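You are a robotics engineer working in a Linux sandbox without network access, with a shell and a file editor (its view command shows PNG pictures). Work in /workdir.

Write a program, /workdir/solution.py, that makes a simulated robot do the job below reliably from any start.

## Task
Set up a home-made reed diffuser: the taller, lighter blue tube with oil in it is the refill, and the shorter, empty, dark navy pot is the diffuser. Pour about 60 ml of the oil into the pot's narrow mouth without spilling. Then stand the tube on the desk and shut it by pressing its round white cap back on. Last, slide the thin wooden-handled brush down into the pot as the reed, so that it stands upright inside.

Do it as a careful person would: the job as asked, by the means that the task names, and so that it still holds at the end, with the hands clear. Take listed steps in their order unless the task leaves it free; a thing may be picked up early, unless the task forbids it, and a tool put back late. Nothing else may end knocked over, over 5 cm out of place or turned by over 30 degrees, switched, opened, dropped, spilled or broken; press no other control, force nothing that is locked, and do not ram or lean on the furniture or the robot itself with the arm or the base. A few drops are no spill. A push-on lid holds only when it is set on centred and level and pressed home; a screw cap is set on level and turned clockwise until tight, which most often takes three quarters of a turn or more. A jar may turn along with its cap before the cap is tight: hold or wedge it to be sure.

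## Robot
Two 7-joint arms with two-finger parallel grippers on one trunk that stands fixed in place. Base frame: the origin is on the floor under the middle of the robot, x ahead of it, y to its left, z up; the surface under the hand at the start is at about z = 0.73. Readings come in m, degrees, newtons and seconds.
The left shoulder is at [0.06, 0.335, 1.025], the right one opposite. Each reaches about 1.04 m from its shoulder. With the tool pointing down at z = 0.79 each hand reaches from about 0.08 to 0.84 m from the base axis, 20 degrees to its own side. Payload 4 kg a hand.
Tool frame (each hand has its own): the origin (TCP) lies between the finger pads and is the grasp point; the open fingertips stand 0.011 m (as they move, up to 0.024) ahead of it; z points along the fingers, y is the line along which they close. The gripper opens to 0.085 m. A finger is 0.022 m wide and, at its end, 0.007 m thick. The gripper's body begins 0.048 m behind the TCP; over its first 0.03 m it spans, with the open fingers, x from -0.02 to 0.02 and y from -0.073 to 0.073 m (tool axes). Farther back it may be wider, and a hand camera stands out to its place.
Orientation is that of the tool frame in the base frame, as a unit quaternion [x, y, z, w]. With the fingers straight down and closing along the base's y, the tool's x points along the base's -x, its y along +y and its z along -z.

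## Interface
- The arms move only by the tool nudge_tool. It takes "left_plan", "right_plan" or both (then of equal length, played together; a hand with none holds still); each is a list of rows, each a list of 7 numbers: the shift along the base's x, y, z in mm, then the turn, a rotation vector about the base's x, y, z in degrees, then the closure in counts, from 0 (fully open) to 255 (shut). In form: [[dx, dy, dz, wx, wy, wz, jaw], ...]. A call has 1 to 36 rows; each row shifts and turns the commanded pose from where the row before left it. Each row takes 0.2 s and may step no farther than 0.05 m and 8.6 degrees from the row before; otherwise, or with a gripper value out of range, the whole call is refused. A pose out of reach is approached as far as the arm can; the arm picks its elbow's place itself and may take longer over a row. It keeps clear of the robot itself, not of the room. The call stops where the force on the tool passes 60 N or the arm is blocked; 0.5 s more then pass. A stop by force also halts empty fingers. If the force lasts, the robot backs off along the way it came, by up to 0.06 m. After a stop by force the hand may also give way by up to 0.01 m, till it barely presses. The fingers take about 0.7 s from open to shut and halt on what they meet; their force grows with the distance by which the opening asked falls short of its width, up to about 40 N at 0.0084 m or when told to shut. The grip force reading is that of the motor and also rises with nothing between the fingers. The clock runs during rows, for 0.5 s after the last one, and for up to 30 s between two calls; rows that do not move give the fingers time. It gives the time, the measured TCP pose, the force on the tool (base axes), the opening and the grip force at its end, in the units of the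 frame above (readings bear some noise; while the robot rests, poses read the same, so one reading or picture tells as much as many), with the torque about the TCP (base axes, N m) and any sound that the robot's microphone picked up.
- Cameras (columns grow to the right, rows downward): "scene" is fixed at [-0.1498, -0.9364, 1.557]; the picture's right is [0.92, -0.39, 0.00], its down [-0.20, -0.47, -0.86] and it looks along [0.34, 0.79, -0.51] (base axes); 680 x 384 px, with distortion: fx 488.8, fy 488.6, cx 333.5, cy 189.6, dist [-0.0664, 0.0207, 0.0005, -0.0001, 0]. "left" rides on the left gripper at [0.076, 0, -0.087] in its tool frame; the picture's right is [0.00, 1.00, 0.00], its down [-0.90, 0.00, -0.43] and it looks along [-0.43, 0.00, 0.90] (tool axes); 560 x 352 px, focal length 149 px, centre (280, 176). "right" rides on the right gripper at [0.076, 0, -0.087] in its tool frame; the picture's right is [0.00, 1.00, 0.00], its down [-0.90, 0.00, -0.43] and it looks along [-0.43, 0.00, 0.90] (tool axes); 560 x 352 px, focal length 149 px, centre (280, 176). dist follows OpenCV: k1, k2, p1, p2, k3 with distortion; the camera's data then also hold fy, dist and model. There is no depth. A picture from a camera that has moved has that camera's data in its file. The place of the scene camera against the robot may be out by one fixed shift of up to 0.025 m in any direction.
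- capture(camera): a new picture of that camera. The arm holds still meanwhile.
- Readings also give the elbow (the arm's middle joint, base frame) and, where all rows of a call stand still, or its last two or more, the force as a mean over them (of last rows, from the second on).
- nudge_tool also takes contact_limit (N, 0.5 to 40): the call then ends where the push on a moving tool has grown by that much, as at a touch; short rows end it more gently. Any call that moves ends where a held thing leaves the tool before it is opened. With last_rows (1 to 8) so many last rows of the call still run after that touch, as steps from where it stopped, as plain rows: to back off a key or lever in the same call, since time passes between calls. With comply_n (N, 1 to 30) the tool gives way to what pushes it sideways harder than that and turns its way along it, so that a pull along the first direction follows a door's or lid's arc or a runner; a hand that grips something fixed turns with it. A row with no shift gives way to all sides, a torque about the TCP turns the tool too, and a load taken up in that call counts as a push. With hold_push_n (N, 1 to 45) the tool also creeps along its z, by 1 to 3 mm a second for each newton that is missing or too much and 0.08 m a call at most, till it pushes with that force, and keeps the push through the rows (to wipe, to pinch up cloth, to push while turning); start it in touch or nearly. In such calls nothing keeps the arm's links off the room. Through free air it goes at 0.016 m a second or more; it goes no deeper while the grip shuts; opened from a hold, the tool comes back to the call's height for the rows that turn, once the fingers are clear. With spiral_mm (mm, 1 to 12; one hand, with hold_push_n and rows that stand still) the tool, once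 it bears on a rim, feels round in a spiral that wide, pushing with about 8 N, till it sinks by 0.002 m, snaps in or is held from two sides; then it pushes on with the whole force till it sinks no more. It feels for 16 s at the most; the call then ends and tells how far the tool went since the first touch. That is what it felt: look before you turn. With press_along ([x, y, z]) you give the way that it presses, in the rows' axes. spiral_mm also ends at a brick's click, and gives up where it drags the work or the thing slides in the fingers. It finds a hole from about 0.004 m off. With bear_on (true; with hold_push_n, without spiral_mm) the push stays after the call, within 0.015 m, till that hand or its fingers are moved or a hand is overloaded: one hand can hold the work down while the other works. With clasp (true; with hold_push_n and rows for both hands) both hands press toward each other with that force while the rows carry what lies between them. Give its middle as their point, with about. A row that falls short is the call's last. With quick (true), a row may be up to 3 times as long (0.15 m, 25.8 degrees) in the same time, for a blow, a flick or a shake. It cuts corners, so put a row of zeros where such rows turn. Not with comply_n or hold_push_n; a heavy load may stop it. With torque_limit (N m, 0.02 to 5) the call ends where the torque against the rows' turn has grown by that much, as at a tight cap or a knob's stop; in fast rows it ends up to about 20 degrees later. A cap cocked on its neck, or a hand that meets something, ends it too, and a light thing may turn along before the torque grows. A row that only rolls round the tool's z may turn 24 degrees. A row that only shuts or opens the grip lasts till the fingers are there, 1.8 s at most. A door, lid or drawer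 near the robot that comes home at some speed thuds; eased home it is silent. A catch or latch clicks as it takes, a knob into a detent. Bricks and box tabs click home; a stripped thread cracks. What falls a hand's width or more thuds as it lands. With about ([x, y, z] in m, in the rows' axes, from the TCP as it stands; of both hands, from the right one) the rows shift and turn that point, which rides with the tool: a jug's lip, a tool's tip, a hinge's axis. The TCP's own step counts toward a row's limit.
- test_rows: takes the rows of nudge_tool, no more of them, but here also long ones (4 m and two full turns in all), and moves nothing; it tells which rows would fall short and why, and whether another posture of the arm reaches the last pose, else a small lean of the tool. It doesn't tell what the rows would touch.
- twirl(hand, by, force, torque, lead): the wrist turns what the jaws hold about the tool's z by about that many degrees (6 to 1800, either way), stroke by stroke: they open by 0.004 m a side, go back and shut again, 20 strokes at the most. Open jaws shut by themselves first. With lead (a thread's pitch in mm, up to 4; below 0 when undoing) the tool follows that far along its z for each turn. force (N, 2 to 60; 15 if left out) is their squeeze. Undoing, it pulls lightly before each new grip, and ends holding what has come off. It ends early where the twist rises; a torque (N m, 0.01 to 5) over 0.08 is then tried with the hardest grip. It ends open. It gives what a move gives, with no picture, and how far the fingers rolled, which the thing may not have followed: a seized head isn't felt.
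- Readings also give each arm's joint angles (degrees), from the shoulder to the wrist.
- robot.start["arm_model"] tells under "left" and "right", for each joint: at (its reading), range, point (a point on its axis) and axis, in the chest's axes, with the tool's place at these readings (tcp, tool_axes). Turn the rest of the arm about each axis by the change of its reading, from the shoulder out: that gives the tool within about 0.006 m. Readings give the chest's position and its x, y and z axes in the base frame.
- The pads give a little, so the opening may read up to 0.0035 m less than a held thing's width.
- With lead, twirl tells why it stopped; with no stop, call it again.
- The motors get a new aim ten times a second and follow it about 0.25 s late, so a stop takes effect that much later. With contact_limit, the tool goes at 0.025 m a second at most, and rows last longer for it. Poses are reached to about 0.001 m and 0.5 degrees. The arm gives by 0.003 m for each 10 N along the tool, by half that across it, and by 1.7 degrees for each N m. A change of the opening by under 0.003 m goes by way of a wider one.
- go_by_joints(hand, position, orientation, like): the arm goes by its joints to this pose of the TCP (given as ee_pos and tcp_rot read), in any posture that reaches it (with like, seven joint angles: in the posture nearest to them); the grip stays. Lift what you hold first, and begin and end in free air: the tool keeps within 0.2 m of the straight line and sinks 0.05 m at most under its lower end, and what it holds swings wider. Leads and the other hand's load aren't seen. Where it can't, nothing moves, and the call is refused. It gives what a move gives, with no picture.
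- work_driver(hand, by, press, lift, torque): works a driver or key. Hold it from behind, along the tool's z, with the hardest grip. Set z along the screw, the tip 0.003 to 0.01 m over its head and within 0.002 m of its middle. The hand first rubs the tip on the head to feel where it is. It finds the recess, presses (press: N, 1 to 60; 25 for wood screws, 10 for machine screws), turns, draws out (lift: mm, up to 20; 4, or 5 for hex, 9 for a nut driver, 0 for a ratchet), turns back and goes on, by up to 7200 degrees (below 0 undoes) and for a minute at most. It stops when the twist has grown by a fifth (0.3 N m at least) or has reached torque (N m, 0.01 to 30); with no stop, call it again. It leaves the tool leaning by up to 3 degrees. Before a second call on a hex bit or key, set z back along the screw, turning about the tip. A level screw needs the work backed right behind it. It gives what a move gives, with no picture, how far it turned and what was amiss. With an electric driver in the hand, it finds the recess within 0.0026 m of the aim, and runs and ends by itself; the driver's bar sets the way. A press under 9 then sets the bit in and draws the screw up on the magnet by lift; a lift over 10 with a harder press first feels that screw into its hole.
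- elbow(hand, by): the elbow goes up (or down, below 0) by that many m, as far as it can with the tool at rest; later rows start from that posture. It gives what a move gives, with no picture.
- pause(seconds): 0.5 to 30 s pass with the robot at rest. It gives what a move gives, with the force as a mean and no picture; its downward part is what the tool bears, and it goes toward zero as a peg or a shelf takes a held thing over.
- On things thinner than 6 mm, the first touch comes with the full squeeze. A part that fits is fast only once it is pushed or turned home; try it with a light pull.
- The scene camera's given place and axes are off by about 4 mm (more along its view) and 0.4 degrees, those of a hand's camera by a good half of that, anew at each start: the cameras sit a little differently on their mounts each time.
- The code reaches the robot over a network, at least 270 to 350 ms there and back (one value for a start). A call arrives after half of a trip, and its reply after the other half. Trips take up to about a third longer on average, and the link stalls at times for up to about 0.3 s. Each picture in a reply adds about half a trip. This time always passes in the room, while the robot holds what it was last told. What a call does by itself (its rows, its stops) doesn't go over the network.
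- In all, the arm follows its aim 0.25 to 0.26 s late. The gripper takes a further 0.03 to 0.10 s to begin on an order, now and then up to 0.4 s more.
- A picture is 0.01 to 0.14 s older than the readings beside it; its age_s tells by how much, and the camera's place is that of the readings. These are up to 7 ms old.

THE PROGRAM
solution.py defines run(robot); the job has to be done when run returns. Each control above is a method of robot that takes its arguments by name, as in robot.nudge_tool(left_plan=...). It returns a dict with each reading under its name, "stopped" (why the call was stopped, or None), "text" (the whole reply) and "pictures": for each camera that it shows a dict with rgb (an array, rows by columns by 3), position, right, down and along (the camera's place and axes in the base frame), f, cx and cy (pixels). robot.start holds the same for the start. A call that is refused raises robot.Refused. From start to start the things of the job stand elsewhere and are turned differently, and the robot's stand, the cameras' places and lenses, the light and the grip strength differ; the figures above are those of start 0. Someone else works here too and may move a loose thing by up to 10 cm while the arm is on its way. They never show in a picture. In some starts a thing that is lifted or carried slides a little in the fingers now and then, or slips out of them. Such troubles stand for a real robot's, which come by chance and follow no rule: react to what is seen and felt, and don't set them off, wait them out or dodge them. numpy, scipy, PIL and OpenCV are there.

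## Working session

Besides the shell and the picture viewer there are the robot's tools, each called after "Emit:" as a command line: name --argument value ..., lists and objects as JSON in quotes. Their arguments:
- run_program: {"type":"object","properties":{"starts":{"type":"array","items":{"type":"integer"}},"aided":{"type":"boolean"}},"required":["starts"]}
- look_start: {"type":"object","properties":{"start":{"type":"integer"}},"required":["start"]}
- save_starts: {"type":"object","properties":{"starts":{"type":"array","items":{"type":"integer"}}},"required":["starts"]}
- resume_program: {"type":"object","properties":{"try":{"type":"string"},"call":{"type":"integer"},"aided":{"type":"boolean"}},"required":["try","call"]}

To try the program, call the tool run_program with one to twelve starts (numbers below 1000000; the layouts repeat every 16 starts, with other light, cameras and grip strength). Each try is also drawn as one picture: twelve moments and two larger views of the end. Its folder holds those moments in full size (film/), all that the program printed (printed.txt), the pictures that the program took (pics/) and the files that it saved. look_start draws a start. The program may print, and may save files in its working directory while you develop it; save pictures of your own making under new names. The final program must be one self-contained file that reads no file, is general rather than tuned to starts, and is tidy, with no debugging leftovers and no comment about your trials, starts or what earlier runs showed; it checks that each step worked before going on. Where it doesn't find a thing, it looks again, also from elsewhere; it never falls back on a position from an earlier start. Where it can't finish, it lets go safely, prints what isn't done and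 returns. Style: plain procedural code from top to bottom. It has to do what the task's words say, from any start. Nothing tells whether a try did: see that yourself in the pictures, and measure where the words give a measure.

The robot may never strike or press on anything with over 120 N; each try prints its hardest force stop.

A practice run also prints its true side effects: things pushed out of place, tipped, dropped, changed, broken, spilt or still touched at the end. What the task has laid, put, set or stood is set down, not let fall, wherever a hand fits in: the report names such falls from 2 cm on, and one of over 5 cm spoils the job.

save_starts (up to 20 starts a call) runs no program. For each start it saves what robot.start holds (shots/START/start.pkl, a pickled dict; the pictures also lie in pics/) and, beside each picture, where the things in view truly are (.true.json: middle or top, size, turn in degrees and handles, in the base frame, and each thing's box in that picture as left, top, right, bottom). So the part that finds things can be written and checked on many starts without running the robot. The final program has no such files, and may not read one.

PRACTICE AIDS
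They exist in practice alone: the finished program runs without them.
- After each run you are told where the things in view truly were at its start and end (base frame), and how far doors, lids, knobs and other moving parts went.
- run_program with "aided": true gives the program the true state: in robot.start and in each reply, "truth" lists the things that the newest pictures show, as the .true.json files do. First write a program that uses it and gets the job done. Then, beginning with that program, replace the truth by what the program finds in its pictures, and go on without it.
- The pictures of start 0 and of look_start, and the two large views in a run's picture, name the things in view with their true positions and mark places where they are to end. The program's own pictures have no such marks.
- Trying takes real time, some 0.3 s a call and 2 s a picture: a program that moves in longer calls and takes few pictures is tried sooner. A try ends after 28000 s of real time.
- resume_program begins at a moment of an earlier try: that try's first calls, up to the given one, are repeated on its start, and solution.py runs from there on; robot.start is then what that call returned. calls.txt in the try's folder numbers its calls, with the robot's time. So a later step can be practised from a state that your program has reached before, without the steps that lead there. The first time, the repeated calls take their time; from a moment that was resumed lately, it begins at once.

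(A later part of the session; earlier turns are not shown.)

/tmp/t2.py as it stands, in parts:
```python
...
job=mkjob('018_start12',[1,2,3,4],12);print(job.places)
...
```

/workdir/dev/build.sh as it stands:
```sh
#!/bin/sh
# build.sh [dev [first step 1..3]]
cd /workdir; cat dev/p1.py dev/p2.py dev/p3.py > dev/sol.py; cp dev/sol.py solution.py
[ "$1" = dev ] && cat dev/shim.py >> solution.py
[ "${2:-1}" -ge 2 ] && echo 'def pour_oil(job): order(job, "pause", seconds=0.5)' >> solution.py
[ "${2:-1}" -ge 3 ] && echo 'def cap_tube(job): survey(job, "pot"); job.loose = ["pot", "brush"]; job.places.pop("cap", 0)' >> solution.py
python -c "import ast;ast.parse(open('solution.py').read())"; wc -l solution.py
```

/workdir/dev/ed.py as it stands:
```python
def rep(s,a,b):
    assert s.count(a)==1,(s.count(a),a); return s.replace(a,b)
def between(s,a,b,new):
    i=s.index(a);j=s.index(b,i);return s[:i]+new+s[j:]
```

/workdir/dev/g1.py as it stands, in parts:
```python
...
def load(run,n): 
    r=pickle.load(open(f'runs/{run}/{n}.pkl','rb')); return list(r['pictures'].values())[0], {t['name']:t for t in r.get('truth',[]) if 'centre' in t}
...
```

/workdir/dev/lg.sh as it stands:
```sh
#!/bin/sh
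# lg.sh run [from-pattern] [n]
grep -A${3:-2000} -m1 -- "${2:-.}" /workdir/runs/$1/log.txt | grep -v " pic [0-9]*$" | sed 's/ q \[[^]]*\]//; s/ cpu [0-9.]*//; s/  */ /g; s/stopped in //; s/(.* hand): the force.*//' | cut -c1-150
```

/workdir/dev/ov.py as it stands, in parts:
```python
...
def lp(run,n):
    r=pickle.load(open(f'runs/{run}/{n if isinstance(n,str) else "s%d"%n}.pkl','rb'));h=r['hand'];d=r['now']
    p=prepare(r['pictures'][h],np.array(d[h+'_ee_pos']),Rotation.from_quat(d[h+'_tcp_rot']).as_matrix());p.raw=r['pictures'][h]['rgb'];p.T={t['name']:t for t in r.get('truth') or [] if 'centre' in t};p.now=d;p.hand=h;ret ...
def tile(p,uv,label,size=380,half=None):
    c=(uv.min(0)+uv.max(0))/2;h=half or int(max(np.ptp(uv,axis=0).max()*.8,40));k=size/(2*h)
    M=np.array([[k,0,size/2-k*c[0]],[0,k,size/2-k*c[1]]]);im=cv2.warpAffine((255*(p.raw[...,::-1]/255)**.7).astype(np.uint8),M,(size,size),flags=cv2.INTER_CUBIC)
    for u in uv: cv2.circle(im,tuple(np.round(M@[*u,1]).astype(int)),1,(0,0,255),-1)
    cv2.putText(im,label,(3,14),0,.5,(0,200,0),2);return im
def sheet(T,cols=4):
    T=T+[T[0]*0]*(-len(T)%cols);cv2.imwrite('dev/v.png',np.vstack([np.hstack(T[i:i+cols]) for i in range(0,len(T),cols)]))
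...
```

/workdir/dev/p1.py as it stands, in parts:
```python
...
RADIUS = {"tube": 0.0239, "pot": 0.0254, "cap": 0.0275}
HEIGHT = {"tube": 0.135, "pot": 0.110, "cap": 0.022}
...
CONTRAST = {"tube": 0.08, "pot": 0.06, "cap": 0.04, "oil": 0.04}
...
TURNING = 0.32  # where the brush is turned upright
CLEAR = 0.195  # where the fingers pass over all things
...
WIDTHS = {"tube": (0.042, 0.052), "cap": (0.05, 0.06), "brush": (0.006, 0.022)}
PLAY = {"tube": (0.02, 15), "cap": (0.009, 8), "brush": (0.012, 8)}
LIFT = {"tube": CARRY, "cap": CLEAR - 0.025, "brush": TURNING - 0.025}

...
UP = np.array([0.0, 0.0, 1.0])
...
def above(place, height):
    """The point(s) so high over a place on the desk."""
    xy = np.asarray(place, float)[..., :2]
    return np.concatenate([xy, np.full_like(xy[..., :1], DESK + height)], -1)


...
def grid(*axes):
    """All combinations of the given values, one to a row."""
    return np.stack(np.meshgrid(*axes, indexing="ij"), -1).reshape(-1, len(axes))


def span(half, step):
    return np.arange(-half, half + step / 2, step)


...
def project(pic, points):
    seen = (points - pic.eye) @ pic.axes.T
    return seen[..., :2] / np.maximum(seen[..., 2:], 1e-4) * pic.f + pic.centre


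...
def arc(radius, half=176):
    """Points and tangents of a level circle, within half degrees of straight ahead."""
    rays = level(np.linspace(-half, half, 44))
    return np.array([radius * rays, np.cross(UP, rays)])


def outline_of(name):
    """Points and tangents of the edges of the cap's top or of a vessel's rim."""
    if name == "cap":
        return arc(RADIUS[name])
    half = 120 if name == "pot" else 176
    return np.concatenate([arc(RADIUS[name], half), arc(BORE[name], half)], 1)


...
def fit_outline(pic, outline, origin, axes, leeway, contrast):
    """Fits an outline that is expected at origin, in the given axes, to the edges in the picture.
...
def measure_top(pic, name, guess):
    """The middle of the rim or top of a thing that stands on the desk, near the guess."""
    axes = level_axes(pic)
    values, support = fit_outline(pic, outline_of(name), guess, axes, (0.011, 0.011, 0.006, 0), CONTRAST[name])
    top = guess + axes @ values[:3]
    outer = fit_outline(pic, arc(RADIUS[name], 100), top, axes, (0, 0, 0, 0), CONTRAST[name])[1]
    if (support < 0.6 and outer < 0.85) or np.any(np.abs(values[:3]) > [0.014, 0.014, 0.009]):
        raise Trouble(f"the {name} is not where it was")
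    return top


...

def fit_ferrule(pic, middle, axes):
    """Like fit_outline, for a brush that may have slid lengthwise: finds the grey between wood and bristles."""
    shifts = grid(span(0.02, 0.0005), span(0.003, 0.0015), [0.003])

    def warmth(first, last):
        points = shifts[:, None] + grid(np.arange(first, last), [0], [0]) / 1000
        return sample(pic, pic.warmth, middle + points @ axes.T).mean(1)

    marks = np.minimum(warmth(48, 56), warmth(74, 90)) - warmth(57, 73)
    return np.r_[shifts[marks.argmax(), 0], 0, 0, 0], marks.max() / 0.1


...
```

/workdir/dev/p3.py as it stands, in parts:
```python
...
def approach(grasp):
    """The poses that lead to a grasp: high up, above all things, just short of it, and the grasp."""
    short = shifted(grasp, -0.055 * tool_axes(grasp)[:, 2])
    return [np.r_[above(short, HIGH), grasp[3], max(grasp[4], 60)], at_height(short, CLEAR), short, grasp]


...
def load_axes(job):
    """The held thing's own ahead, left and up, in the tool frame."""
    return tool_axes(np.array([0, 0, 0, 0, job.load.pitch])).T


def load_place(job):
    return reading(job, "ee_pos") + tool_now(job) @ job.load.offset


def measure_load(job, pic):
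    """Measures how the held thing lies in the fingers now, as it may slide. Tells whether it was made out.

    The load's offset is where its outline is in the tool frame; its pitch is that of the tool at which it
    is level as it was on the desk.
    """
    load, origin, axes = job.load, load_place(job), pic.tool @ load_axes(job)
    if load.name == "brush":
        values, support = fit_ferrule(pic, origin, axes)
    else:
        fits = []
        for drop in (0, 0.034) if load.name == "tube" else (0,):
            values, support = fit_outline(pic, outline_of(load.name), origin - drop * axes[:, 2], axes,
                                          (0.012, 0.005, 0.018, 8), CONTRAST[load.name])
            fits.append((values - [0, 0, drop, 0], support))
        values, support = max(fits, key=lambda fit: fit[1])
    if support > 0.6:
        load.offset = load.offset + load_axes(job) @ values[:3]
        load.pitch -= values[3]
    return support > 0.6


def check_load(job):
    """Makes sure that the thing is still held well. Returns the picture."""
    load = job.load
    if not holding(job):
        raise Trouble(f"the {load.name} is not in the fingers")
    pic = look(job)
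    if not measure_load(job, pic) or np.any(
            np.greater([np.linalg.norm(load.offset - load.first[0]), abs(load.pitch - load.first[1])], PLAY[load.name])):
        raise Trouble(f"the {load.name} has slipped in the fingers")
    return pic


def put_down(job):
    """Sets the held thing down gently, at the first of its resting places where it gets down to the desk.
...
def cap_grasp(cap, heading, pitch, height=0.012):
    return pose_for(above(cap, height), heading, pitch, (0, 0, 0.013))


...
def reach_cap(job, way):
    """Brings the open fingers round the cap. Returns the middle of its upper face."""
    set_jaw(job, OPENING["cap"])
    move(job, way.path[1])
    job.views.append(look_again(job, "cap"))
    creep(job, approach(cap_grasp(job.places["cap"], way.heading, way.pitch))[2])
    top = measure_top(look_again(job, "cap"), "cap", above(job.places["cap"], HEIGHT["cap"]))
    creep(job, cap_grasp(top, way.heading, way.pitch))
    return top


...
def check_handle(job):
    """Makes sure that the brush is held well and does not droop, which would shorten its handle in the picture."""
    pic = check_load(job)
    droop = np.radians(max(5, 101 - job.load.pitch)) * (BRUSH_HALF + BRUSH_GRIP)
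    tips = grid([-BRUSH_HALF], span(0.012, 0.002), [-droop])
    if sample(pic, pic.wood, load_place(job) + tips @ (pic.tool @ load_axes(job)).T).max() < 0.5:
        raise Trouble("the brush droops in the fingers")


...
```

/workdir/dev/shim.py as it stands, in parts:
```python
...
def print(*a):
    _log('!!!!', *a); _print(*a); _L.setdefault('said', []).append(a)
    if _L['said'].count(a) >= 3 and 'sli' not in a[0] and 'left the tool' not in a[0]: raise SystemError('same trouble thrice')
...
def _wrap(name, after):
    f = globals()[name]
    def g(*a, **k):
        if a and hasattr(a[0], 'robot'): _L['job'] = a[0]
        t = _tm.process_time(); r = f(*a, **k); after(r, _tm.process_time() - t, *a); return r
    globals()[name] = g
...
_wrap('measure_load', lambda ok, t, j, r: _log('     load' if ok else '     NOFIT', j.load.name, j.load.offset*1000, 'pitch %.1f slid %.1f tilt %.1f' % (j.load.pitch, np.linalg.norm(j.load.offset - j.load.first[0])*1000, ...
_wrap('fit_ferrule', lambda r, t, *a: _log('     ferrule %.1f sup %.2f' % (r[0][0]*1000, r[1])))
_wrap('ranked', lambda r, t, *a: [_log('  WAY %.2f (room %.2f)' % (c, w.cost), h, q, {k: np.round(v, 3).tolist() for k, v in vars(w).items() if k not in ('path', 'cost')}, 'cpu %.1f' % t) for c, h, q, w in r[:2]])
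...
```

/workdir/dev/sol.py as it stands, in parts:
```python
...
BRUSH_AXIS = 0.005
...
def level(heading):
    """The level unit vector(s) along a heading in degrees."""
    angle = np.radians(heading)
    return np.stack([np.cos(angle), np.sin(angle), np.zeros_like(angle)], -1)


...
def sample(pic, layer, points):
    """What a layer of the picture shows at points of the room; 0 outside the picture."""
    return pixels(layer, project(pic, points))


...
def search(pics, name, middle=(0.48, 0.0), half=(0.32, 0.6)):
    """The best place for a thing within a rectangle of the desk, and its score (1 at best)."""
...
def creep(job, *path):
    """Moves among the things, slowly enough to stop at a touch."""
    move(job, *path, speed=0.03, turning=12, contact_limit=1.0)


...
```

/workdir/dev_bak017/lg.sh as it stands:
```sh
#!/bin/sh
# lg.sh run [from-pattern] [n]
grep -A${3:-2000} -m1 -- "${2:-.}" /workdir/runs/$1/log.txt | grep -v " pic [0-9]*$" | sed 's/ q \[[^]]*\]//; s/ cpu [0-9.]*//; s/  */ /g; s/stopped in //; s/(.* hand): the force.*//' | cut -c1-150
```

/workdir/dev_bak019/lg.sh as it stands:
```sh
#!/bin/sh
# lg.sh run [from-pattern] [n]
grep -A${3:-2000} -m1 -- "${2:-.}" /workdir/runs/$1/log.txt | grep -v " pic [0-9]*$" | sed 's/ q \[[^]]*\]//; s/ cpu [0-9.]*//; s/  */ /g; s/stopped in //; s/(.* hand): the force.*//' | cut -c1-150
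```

```bash
cd /workdir && mkdir -p dev_bak022 && cp dev/p?.py dev_bak022/ && cat > dev/e23.py <<'EOF'
import sys; sys.path.insert(0,'dev')
from ed import *
s=open('dev/p1.py').read()
s=rep(s,'"cap": (0.009, 8)','"cap": (0.011, 8)')
s=rep(s,'"brush": TURNING - 0.025}','"brush": CLEAR - 0.025}')
s=between(s,'def fit_ferrule(','    shifts = grid(span(0.02, 0.0005)','''def fit_held_tube(pic, rim, axes):
    """Like fit_outline, for the rim of a tube that may have slid far down between the fingers."""
    fits = []
    for drop in (0, 0.034):
        values, support = fit_outline(pic, outline_of("tube"), rim - drop * axes[:, 2], axes,
                                      (0.012, 0.005, 0.018, 8), CONTRAST["tube"])
        fits.append((values - [0, 0, drop, 0], support))
    return max(fits, key=lambda fit: fit[1])


def fit_held_cap(pic, top, axes):
    """Like fit_outline, for a cap that may have tipped: its top, and its lower edge where the camera sees that."""
    outline = outline_of("cap")
    if (pic.eye - top) @ axes[:, 0] > 2 * RADIUS["cap"]:
        points, tangents = arc(RADIUS["cap"], 60)[:, ::3]
        outline = np.concatenate([outline, [points - HEIGHT["cap"] * UP, tangents]], 1)
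    return fit_outline(pic, outline, top, axes, (0.012, 0.005, 0.009, 24), CONTRAST["cap"])


def fit_held_brush(pic, middle, axes):
    """Like fit_outline, for a brush that may have slid lengthwise: finds the grey between wood and bristles."""
''')
open('dev/p1.py','w').write(s)

s=open('dev/p3.py').read()
s=between(s,'    load, origin, axes = job.load, load_place(job)','def check_load','''    load = job.load
    fit = {"tube": fit_held_tube, "cap": fit_held_cap, "brush": fit_held_brush}[load.name]
    values, support = fit(pic, load_place(job), pic.tool @ load_axes(job))
    if support < (0.7 if load.name == "cap" else 0.6):
        return False
    load.offset = load.offset + load_axes(job) @ values[:3]
    load.pitch -= values[3]
    return True


''')
s=between(s,'''    creep(job, approach(cap_grasp(job.places["cap"], way.heading, way.pitch))[2])''','    return top','''    top = above(job.places["cap"], HEIGHT["cap"])
    creep(job, *approach(cap_grasp(top, way.heading, way.pitch))[2:])
''')
s=rep(s,'max(5, 101 - job.load.pitch)','max(5, 105 - job.load.pitch)')
open('dev/p3.py','w').write(s)
s=open('dev/shim.py').read()
s=rep(s,"_wrap('fit_ferrule'","_wrap('fit_held_brush'")
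open('dev/shim.py','w').write(s)
EOF
python dev/e23.py && dev/build.sh dev && grep -h "search cap" runs/02[12]_*/log.txt | head -70 | awk '{print}' | cut -c1-120 | head -40
```

```text
1252 solution.py
     search cap [ 350. -150.] [] 0.88 TRUE [0.35, -0.15, 0.741] tilt 0
     search cap [ 351. -148.] [] 0.94 TRUE [0.35, -0.15, 0.741] tilt 0
     search cap [ 348.  -153.5] [] 0.97 TRUE [0.35, -0.15, 0.741] tilt 0
     search cap [ 351.5 -155.5] [] 0.84 TRUE [0.35, -0.15, 0.741] tilt 0
     search cap [ 348. -151.] [] 0.89 TRUE [0.35, -0.15, 0.741] tilt 0
     search cap [ 348.  -151.5] [] 0.91 TRUE [0.35, -0.15, 0.741] tilt 0
     search cap [ 350.  -150.5] [] 1.00 TRUE [0.35, -0.15, 0.741] tilt 0
     search cap [ 353.  -149.5] [] 0.67 TRUE [0.35, -0.15, 0.741] tilt 0
     search cap [ 352.5 -203. ] [] 0.93 TRUE [0.35, -0.2, 0.741] tilt 0
     search cap [ 352.5 -203. ] [] 0.94 TRUE [0.35, -0.2, 0.741] tilt 0
     search cap [ 352.5 -202.5] [] 1.00 TRUE [0.35, -0.2, 0.741] tilt 0
     search cap [ 356.5 -201.5] [] 0.66 TRUE [0.35, -0.2, 0.741] tilt 0
     search cap [ 403.  -146.5] [] 0.96 TRUE [0.4, -0.15, 0.741] tilt 0
     search cap [ 401.5 -148. ] [] 0.95 TRUE [0.4, -0.15, 0.741] tilt 0
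     search cap [ 402.5 -148.5] [] 0.96 TRUE [0.4, -0.15, 0.741] tilt 0
     search cap [ 402.5 -147.5] [] 1.00 TRUE [0.4, -0.15, 0.741] tilt 0
     search cap [ 405.5 -147.5] [] 0.72 TRUE [0.4, -0.15, 0.741] tilt 0
     search cap [ 346.5 -203. ] [] 0.94 TRUE [0.35, -0.2, 0.741] tilt 0
     search cap [ 347.  -202.5] [] 0.94 TRUE [0.35, -0.2, 0.741] tilt 0
     search cap [ 351.5 -201. ] [] 1.00 TRUE [0.35, -0.2, 0.741] tilt 0
     search cap [ 355. -201.] [] 0.64 TRUE [0.35, -0.2, 0.741] tilt 0
     search cap [ 354.  -153.5] [] 0.93 TRUE [0.35, -0.15, 0.741] tilt 0
     search cap [ 353.5 -153.5] [] 0.92 TRUE [0.35, -0.15, 0.741] tilt 0
     search cap [ 348.5 -148.5] [] 0.89 TRUE [0.35, -0.15, 0.741] tilt 0
     search cap [ 350.5 -149. ] [] 0.77 TRUE [0.35, -0.15, 0.741] tilt 0
     search cap [ 350.5 -150.5] [] 0.94 TRUE [0.35, -0.15, 0.741] tilt 0
     search cap [ 350.5 -150.5] [] 0.95 TRUE [0.35, -0.15, 0.741] tilt 0
     search cap [ 350.5 -151.5] [] 0.97 TRUE [0.35, -0.15, 0.741] tilt 0
     search cap [ 349.  -153.5] [] 0.93 TRUE [0.35, -0.15, 0.741] tilt 0
     search cap [ 401. -150.] [] 0.95 TRUE [0.4, -0.15, 0.741] tilt 0
     search cap [ 401.  -148.5] [] 0.96 TRUE [0.4, -0.15, 0.741] tilt 0
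     search cap [ 401.  -150.5] [] 1.00 TRUE [0.4, -0.15, 0.741] tilt 0
     search cap [ 403.5 -151. ] [] 0.63 TRUE [0.4, -0.15, 0.741] tilt 0
     search cap [ 350.5 -150. ] [] 0.93 TRUE [0.35, -0.15, 0.741] tilt 0
     search cap [ 350.  -150.5] [] 0.93 TRUE [0.35, -0.15, 0.741] tilt 0
     search cap [ 350.5 -150. ] [] 0.91 TRUE [0.35, -0.15, 0.741] tilt 0
     search cap [ 350.  -152.5] [] 1.00 TRUE [0.35, -0.15, 0.741] tilt 0
     search cap [ 354.  -152.5] [] 0.64 TRUE [0.35, -0.15, 0.741] tilt 0
     search cap [ 282.5 -151. ] [] 0.88 
     search cap [ 281.5 -151. ] [] 0.92 TRUE [0.281, -0.15, 0.741] tilt 180
```

```bash
cd /workdir && dev/lg.sh 022_start30 "search brush" 2000 | tail -120; cat runs/022_start30/printed.txt
```

```text
 WAY 23.96 (room 22.66) right [ 32. 19.3 -13.6 77.1 18.6 98.3 45.3] {'heading': 105.0, 'grip': [110]}
 c212 t562 go_by l [ 399.5 580.2 1099.6 -0.1 89.8] w85.1 F [0.5, 0.2, -0.7] 
 c213 t566 go_by r [ 395.2 -173.2 1099.5 90.4 85. ] w85.2 F [0.6, 1.0, 0.1] 
 test_rows every row is in reach
 c215 t568 nudge r [ 395.5 -173.4 1099.4 90.2 85. ] w39.3 F [0.02, -0.28, -0.12] 
 c216 t571 nudge r [ 393.9 -172.1 926.4 90.3 85.1] w39.3 F [-0.9, 0.0, 0.5] 
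 search brush [ 394.5 -207. ] [90.8] 0.94 TRUE [0.397, -0.212, 0.734] tilt 89
 c218 t578 nudge r [ 395.2 -174.7 808.3 90.9 84.9] w39.3 F [0.3, -0.3, -0.2] 
 search brush [ 394. -206.5] [90.8] 0.88 TRUE [0.397, -0.212, 0.734] tilt 89
 c220 t582 nudge r [ 394.1 -168.4 768.6 90.9 84.9] w39.3 F [0.4, 0.2, -0.2] 
 c221 t586 nudge r [ 393.2 -168.7 753.4 90.9 84.9] w39.3 F [-0.4, -0.4, 1.0] STOP row 14 
 c222 t587 nudge r [ 393.7 -167.7 755.8 90.9 84.9] w39.3 F [0.0, 0.1, 0.0] 
 c223 t589 nudge r [ 393.7 -167.8 755.7 90.9 84.9] w18.1 F [0.17, 0.04, 0.06] 
 c224 t591 nudge r [ 393.6 -168. 785.8 90.9 84.9] w18.1 F [-0.3, 0.0, 0.3] 
 ferrule -2.5 sup 2.11
 load brush [-42.9 -0.4 17. ] pitch 84.9 slid 2.5 tilt 0.0 at [ 393.9 -209.2 765.1] TRUE [0.395, -0.213, 0.764] tilt 89
 c226 t593 nudge r [ 393.9 -171.8 923.2 90.9 84.8] w18.1 F [0.7, -0.1, -0.1] 
 c227 t599 nudge r [273.5 79.6 926.2 -15.1 90.1] w18.1 F [-0.2, 0.2, -0.3] 
 ferrule 2.5 sup 1.67
 load brush [-40.4 -0.4 17.2] pitch 84.9 slid 0.0 tilt 5.2 at [234.6 90.5 909.1] TRUE [0.228, 0.091, 0.909] tilt 95
 fit68 pic71 [ 4.8 -1. -2.9 0. ] sup 0.60
 fit69 pic71 [-0. 0. -0. 0.] sup 1.00
 top pot [350.9 58.8 837.1] TRUE [0.347, 0.058, 0.785] tilt 0
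 c229 t606 nudge r [ 330.3 63.9 1050.5 -14.8 -4.9] w16.7 F [-0.1, -0.4, -1.4] 
 ferrule -0.5 sup 1.60
 load brush [-40.9 -0.4 17.1] pitch 84.9 slid 0.5 tilt -89.8 at [ 350.3 59.2 1011.2] TRUE [0.352, 0.058, 1.006] tilt 1
 c231 t610 nudge r [332.3 64.4 995.4 -14.8 -4.9] w16.1 F [0.2, -0.1, -0.9] 
 ferrule 0.5 sup 1.63
 load brush [-40.4 -0.4 17.2] pitch 84.9 slid 0.0 tilt -89.8 at [352.3 59.7 956.6] TRUE [0.354, 0.058, 0.951] tilt 1
!!!! While standing the brush in the pot, the brush droops in the fingers.
 ferrule 0.0 sup 1.58
 load brush [-40.4 -0.4 17.2] pitch 84.9 slid 0.0 tilt -89.8 at [352.3 59.7 956.6] TRUE [0.354, 0.059, 0.952] tilt 1
 c234 t613 nudge r [ 329.6 64. 1050.7 -14.8 -4.9] w16.1 F [0.0, -0.3, -0.8] 
 c235 t620 nudge r [ 373.8 -99.8 1050. 59.4 57.9] w0.2 F [-0.7, -0.5, -0.2] thud STOP row 20 (right hand): the held thing left the tool; the commanded
!!!! While getting clear, a move was row 20 (right hand): the held thing left the tool; the commanded pose is now the measured one.
 c236 t621 nudge r [ 373.8 -99.5 1050.3 59.3 57.8] w38.6 F [0.07, -0.04, 0.2] 
 c237 t623 nudge r [ 359.7 -126.4 1099.6 59.6 59.7] w38.6 F [0.1, -0.1, -0.6] 
 c238 t625 nudge r [ 359.6 -126.2 1100. 59.6 59.7] w85.0 F [0.13, -0.04, -0.01] 
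 c239 t630 go_by r [ 359.6 -170.1 1100.2 -0.1 90. ] w85.0 F [0.4, 0.4, -0.7] 
 c241 t634 go_by l [ 359.5 169.9 1100. 0. 90. ] w85.1 F [-0.7, -0.3, 0.0] 
 c243 t638 go_by l [ 540.2 300.7 1099.8 -0.1 90.3] w85.1 F [-0.2, 0.1, -0.2] 
 c245 t641 go_by r [ 540.3 -300. 1099.6 0. 90.2] w85.0 F [-0.2, 0.1, -0.2] 
 search pot [346. 60.5] [] 0.87 TRUE [0.347, 0.058, 0.785] tilt 0
 search brush [ 403. -156.5] [27.8] 0.82 TRUE [0.404, -0.161, 0.734] tilt 89
 WAY 2.90 (room 1.60) right [ 95.5 30.5 109.3 95.1 -28.7 95.1 -138.5] {'grip': [90.0, -0.05, 180.0]}
 WAY 3.85 (room 2.85) right [ 88.8 33.9 106.1 91.4 -32.7 97.7 -136.8] {'grip': [90.0, -0.025, 180.0]}
 c247 t647 go_by l [ 399.6 579.9 1099.8 -0.2 90. ] w85.1 F [0.6, 0.6, 0.2] 
 c248 t655 go_by r [ 358.6 -180.2 1100.2 -152.2 89.8] w85.0 F [1.0, -0.2, -0.3] 
 test_rows every row is in reach
 c250 t657 nudge r [ 359. -179.5 1100.2 -152.2 90.1] w39.1 F [-0.05, -0.06, 0.11] 
 c251 t660 nudge r [ 359.5 -179.7 924.9 -152.2 90.1] w39.1 F [-0.8, 0.5, 0.1] 
 search brush [ 403. -165.5] [28.5] 0.87 TRUE [0.404, -0.161, 0.734] tilt 89
 c253 t666 nudge r [ 359.6 -189.7 810.9 -151.8 90.1] w39.1 F [-0.4, -0.1, -0.2] 
 search brush [ 403. -165.5] [28.1] 0.80 TRUE [0.404, -0.161, 0.734] tilt 89
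 c255 t670 nudge r [ 358.2 -189.8 767.5 -151.8 90.1] w39.1 F [0.2, 1.1, 0.2] 
 c256 t674 nudge r [ 359.1 -188.4 752.6 -151.8 90.1] w39.1 F [0.0, -0.6, 0.3] STOP row 14 
 c257 t675 nudge r [ 359.2 -188.6 755. -151.8 90.1] w39.1 F [-0.3, 1.0, 0.4] 
 c258 t677 nudge r [ 359. -188.9 754.9 -151.8 90.1] w12.3 F [-0.04, 0.0, -0.21] 
 ferrule -8.5 sup 0.51
 NOFIT brush [-49.8 -0.1 19.9] pitch 90.1 slid 0.0 tilt 0.0 at [ 403. -165.5 735. ] TRUE [0.406, -0.163, 0.734] tilt 90
 c260 t684 nudge r [ 359.3 -188.9 1050.1 -151.8 90.1] w6.0 F [-0.5, 1.0, -0.7] 
 c261 t687 nudge r [ 395. -266. 1050.4 -89.8 89.8] w6.0 F [-0.6, 0.2, -0.2] 
 c262 t695 nudge r [ 399.4 -266.6 907.4 -90. 89.8] w6.0 F [-0.4, 0.4, -1.3] 
 c263 t700 nudge r [ 396.1 -266. 838.1 -89.8 89.8] w6.0 F [0.3, -0.4, -0.1] STOP row 17 
 ferrule -12.0 sup 0.35
 NOFIT brush [-49.8 -0.1 19.9] pitch 90.1 slid 0.0 tilt -0.3 at [ 396.1 -216.3 817.9] TRUE [0.396, -0.219, 0.791] tilt 122
!!!! While getting clear, the brush did not get down to the desk.
 c265 t702 nudge r [ 396. -266.1 838.2 -89.8 89.8] w38.8 F [-0.06, -0.07, 0.16] thud 
 c266 t704 nudge r [ 395.9 -267.3 891.1 -89.8 89.8] w38.8 F [0.3, 0.2, -0.5] 
 c267 t707 nudge r [ 394. -263.5 1099.8 -89.9 90.2] w38.8 F [-0.5, 0.3, -0.1] 
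 c268 t709 nudge r [ 394. -263.2 1100.6 -89.9 90.2] w85.1 F [0.25, 0.03, -0.09] 
 c269 t714 go_by r [ 359.8 -169.6 1100. 0. 90.3] w85.1 F [-0.3, 0.4, -0.4] 
 c271 t719 go_by l [ 359.5 169.4 1100. -0.2 90. ] w85.1 F [-0.8, 0.1, -0.7] 
 c273 t722 go_by l [ 540.2 300.6 1099.8 -0. 89.9] w85.1 F [-0.3, -0.8, 0.2] 
 c275 t725 go_by r [ 540. -300.7 1099.6 -0.1 90.3] w85.1 F [0.3, -0.2, -0.6] 
 search pot [346.5 61.5] [] 0.87 TRUE [0.347, 0.058, 0.785] tilt 0
 search brush [ 399.5 -242. ] [90.] 0.41 TRUE [0.396, -0.245, 0.738] tilt 89
 c277 t730 go_by l [ 329.5 420. 1099.9 29.9 90.1] w85.1 F [0.0, -0.7, 0.0] 
 c279 t733 go_by r [ 329.3 -420.2 1099.9 -29.9 89.7] w85.1 F [0.2, 0.4, 0.9] 
 search pot [346. 62.5] [] 0.87 TRUE [0.347, 0.058, 0.785] tilt 0
 search brush [ 399.5 -242. ] [90.] 0.41 TRUE [0.396, -0.245, 0.738] tilt 89
 c281 t740 go_by l [ 520.2 159.5 1100.1 30.1 89.9] w85.1 F [0.9, 0.0, -0.2] 
 c283 t744 go_by r [ 519.9 -159.6 1099.8 -30.1 90.4] w85.1 F [-0.4, 0.1, 0.3] 
 search pot [348.5 61.5] [] 0.89 TRUE [0.347, 0.058, 0.785] tilt 0
 search brush [ 401. -243.] [90.8] 0.52 TRUE [0.396, -0.245, 0.738] tilt 89
!!!! While standing the brush in the pot, the brush could not be found.
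 c285 t750 nudge r [ 520.1 -160.1 1101.2 -30.3 90.3] w85.1 F [1.2, -0.4, 0.8] 
 c286 t751 nudge r [ 520.1 -160.1 1101.1 -30.3 90.3] w85.1 F [-0.16, -0.28, -0.29] 
 c287 t753 go_by l [ 359.4 170.4 1099.8 -0.1 89.9] w85.1 F [0.1, 0.4, -0.4] 
 c289 t756 go_by r [ 359.4 -169.7 1100.5 0.1 89.8] w85.1 F [-0.9, 0.1, -0.4] 
 c291 t759 go_by r [ 540.7 -300.1 1099.2 -0.1 90.1] w85.1 F [-0.2, -0.5, -0.2] 
 c293 t762 go_by l [ 540.2 300. 1100.3 -0.2 90.1] w85.1 F [0.1, -0.2, -0.7] 
 search pot [346. 61.] [] 0.88 TRUE [0.347, 0.058, 0.785] tilt 0
 search brush [ 399.5 -240.5] [90.4] 0.43 TRUE [0.396, -0.245, 0.738] tilt 89
 c295 t767 go_by r [ 329.9 -419.8 1100.5 -29.7 89.8] w85.1 F [0.7, -0.3, -0.6] 
 c297 t770 go_by l [ 329.8 420.2 1100.4 30.1 89.8] w85.1 F [0.5, -0.2, 0.3] 
 search pot [346. 61.] [] 0.88 TRUE [0.347, 0.058, 0.785] tilt 0
 search brush [ 399.5 -240.5] [90.4] 0.43 TRUE [0.396, -0.245, 0.738] tilt 89
 c299 t778 go_by r [ 520. -159.7 1099.6 -30. 90. ] w85.1 F [0.2, -0.1, -0.2] 
 c301 t781 go_by l [ 520.1 159.9 1099.9 30.1 90.4] w85.1 F [-0.6, -0.6, 0.5] 
 search pot [350. 63.5] [] 0.89 TRUE [0.347, 0.058, 0.785] tilt 0
 search brush [ 400.5 -242.5] [90.8] 0.49 TRUE [0.396, -0.245, 0.738] tilt 89
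!!!! While standing the brush in the pot, the brush could not be found.
 c303 t788 nudge l [ 520.4 160.7 1099.9 30.1 89.9] w85.1 F [-0.9, 0.2, 0.0] 
 c304 t789 nudge l [ 520.4 160.6 1099.9 30.1 89.9] w85.1 F [-0.21, -0.06, -0.22] 
 c305 t791 go_by r [ 359.4 -169.4 1099.9 -0. 89.9] w85.1 F [-0.2, 0.5, -0.1] 
 c307 t794 go_by l [ 359.7 170. 1100.4 -0.1 89.8] w85.1 F [-1.1, 0.3, -0.2] 
 c309 t797 go_by r [ 540.6 -300.5 1099.7 0.1 90.1] w85.1 F [0.0, -0.7, 0.2] 
 c311 t800 go_by l [ 540. 299.9 1099.9 0. 90.1] w85.1 F [0.7, -0.1, 0.3] 
 search pot [353.5 55. ] [] 0.87 TRUE [0.347, 0.058, 0.785] tilt 0
 search brush [ 400. -240.] [90.] 0.39 TRUE [0.396, -0.245, 0.738] tilt 89
 c313 t805 go_by l [ 329.3 420.2 1100.4 30.1 89.7] w85.1 F [0.5, -0.5, -0.3] 
 c315 t808 go_by r [ 329.9 -420.4 1099.4 -29.8 89.9] w85.1 F [0.5, -0.5, -1.2] 
 search pot [345.5 62. ] [] 0.89 TRUE [0.347, 0.058, 0.785] tilt 0
 search brush [ 400. -240.] [90.] 0.39 TRUE [0.396, -0.245, 0.738] tilt 89
 c317 t815 go_by l [ 519.7 160. 1099.8 30.2 90.1] w85.1 F [0.1, 0.2, -0.3] 
 c319 t819 go_by r [ 520.1 -159.6 1099.2 -30. 90.1] w85.1 F [0.0, 0.2, -0.8] 
 search pot [346.5 61. ] [] 0.89 TRUE [0.347, 0.058, 0.785] tilt 0
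 search brush [ 401.5 -243. ] [90.8] 0.50 TRUE [0.396, -0.245, 0.738] tilt 89
!!!! While standing the brush in the pot, the brush could not be found.
While capping the tube, the cap has slipped in the fingers.
While getting clear, the cap did not get down to the desk.
While standing the brush in the pot, the brush droops in the fingers.
While standing the brush in the pot, the brush droops in the fingers.
While getting clear, a move was stopped in row 20 (right hand): the held thing left the tool; the commanded pose is now the measured one.
While getting clear, the brush did not get down to the desk.
While standing the brush in the pot, the brush could not be found.
While standing the brush in the pot, the brush could not be found.
While standing the brush in the pot, the brush could not be found.
Traceback (most recent call last):
  File "solution.py", line 1149, in attempt
    action(job)
    ~~~~~~^^^^^
  File "solution.py", line 1117, in stand_reed
    survey(job, "brush", "pot")
    ~~~~~~^^^^^^^^^^^^^^^^^^^^^
  File "solution.py", line 482, in survey
    raise Trouble(f"the {' and the '.join(sorted(set(needed) - found))} could not be found")
<run_path>.Trouble: the brush could not be found

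During handling of the above exception, another exception occurred:

Traceback (most recent call last):
  File "solution.py", line 1235, in run
    def run(robot): _run(_Robot(robot))
                    ~~~~^^^^^^^^^^^^^^^
  File "solution.py", line 1175, in run
    done = attempt(job, step, title)
  File "solution.py", line 1151, in attempt
    print(f"While {title}, {trouble}.")
    ~~~~~^^^^^^^^^^^^^^^^^^^^^^^^^^^^^^
  File "solution.py", line 1192, in print
    if _L['said'].count(a) >= 3 and 'sli' not in a[0] and 'left the tool' not in a[0]: raise SystemError('same trouble thrice')
                                                                                       ^^^^^^^^^^^^^^^^^^^^^^^^^^^^^^^^^^^^^^^^
SystemError: same trouble thrice
```

```bash
cd /workdir && cat > dev/t26.py <<'EOF'
import sys,glob,re; sys.path.insert(0,'dev')
from ov import *
T=[]
for n in (99,100,101,102,103,104,105,106):
    try: p=lp('022_start30',n)
    except Exception: continue
    pts=np.array([[.396,-.245+d,.739] for d in (-.098,.098)])
    T.append(tile(p,project(p,pts),f'{n} {p.hand}'))
sheet(T)
EOF
python dev/t26.py; ls runs/022_start30/*.pkl | wc -l
```

```text
107
```

View /workdir/dev/v.png

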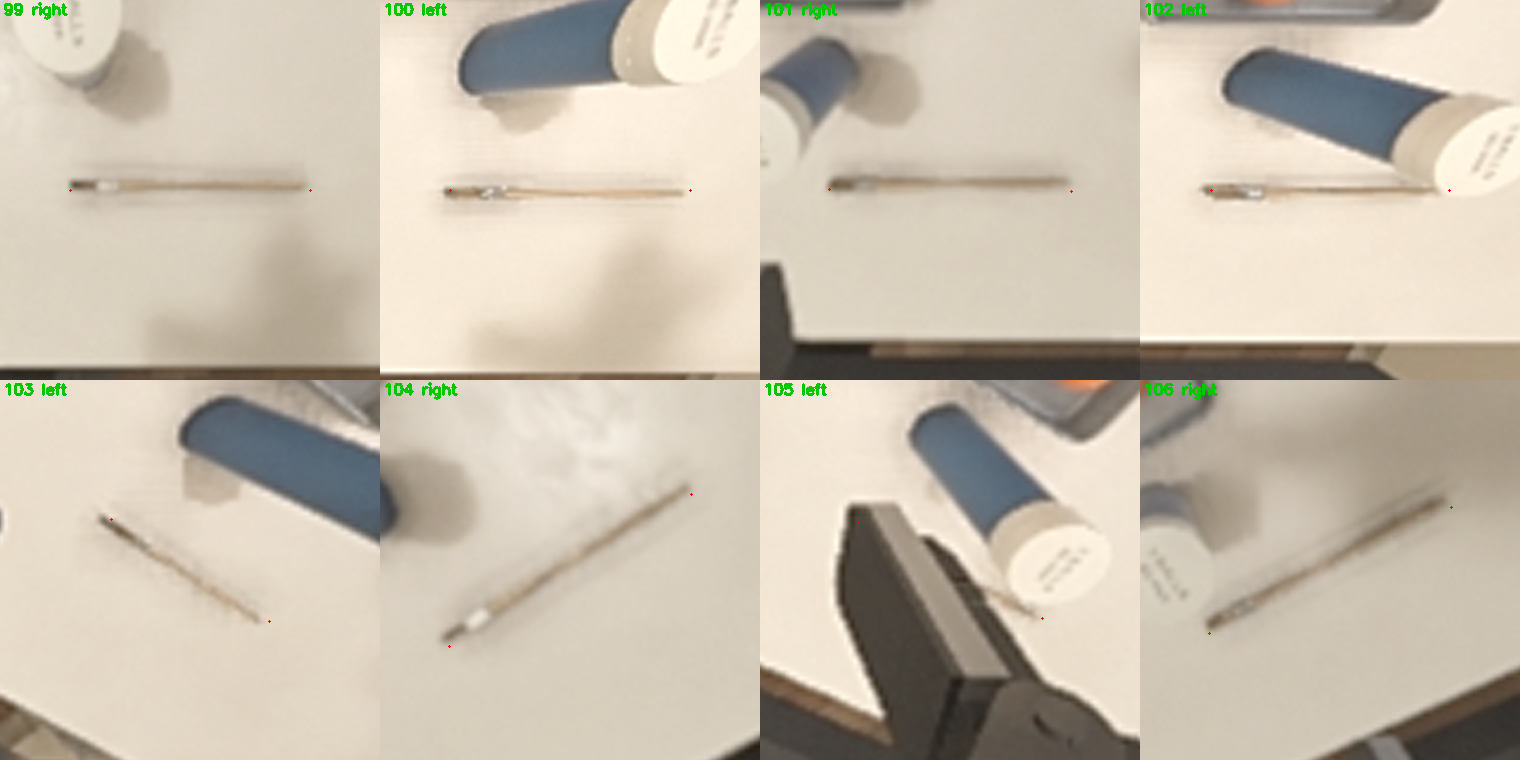

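```bash
cd /workdir && cat > dev/t27.py <<'EOF'
import sys,glob,re; sys.path.insert(0,'dev')
from ov import *
import sol
from multiprocessing import Pool
old=sol.brush_scores
def new(pic, places):
    middle = above(places, BRUSH_AXIS)[:, None]
    along, aside = level(places[:, 2])[:, None], level(places[:, 2] + 90)[:, None]

    def mean(layer, stations, offsets):
        steps = grid(stations, offsets) / 1000
        return sample(pic, layer, middle + steps[:, :1] * along + steps[:, 1:] * aside).mean(1)

    handle = np.linspace(-92, 50, 10)
    lines = [mean(pic.wood, handle, [offset]) for offset in (-3, 0, 3)]
    wood = 0.7 * np.max(lines, 0) + 0.3 * np.mean(lines, 0) - mean(pic.wood, handle, [-13, 13])
    desk = np.minimum(mean(pic.white, handle[::2], [-22, 22]) / 0.7, 1)
    tip = mean(pic.wood, [-95, -90], [0]) - mean(pic.wood, [-101, -106], [0])
    ferrule = mean(pic.wood, [46, 52], [-2, 2]) - mean(pic.wood, [59, 65], [-2, 2])
    bristles = mean(pic.grey, [80, 90], [-17, 17]) - mean(pic.grey, [78, 86, 94], [-5, 0, 5])
    return desk * wood * (0.5 + 0.15 * tip + 0.15 * ferrule + 0.2 * np.tanh(bristles / 0.2))
def one(a):
    run,ns,true=a
    P=[lp(run,n) for n in ns];o=[]
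    for f in (old,new):
        sol.brush_scores=f
        pl,s=search(P,'brush') if len(P)>1 else search(P,'brush',np.array(true)+[.003,.002,0],(.04,.04))
        o.append((s,(pl[:2]-true[:2])*1000,pl[2]))
    return run,ns,true,o
if __name__=='__main__':
    J=[]
    for d in sorted(glob.glob('runs/01[89]_start*')+glob.glob('runs/02*_start*')):
        run=d.split('/')[1];L=open(d+'/log.txt').read().split('\n');pics=[];seen=set()
        for i,l in enumerate(L):
            m=re.match(r'  pic (\d+)',l)
            if m:
                if 'go_by' in L[i-1]: pics=(pics if pics and pics[-1]==int(m[1])-1 and sv else [])+[int(m[1])];sv=True
                else: pics=[int(m[1])];sv=False
            m=re.search(r'search brush.*TRUE (\[.*\])',l)
            if m and len(pics) in (1,4):
                t=eval(m[1]);key=(len(pics),tuple(t),pics[0] if len(pics)==1 else 0)
                if key in seen: continue
                seen.add(key);J.append((run,pics,t))
    print(len(J))
    with Pool(3) as P: O=P.map(one,J)
    pickle.dump(O,open('dev/t27.pkl','wb'))
    for name,sel in (('survey flat',lambda o:len(o[1])==4 and o[2][2]<.736),('survey other',lambda o:len(o[1])==4 and .736<=o[2][2]<.78),('none',lambda o:len(o[1])==4 and o[2][2]>=.78),('close',lambda o:len(o[1])==1)):
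        G=[o for o in O if sel(o)];print(name,len(G))
        for k in (0,1):
            s=np.array([o[3][k][0] for o in G]);e=np.array([o[3][k][1] for o in G]);print('  ',k,'min %.2f med %.2f max %.2f'%(s.min(),np.median(s),s.max()),'err rms',np.sqrt((e**2).mean(0)),'max',np.abs(e).max(0))
        print('   dheading',np.max([abs((o[3][0][2]-o[3][1][2]+180)%360-180) for o in G]))
EOF
time python dev/t27.py
```

```text
156
survey flat 55
   0 min 0.82 med 0.94 max 0.98 err rms [1.8 2.9] max [4.5 6.5]
   1 min 0.83 med 0.96 max 0.99 err rms [1.8 3. ] max [5.  6.5]
   dheading 0.75
survey other 1
   0 min 0.41 med 0.41 max 0.41 err rms [3.5 3. ] max [3.5 3. ]
   1 min 0.53 med 0.53 max 0.53 err rms [2.  3.5] max [2.  3.5]
   dheading 0.0
none 16
   0 min 0.21 med 0.27 max 0.36 err rms [252.2 206.1] max [527.5 525.5]
   1 min 0.24 med 0.30 max 0.38 err rms [225.5 164.9] max [527.5 458. ]
   dheading 157.875
close 84
   0 min 0.68 med 0.93 max 0.98 err rms [1.9 3. ] max [4. 7.]
   1 min 0.68 med 0.93 max 0.98 err rms [1.8 2.9] max [4.5 6.5]
   dheading 1.125
real	2m48.585s
user	5m8.881s
sys	0m15.554s
```

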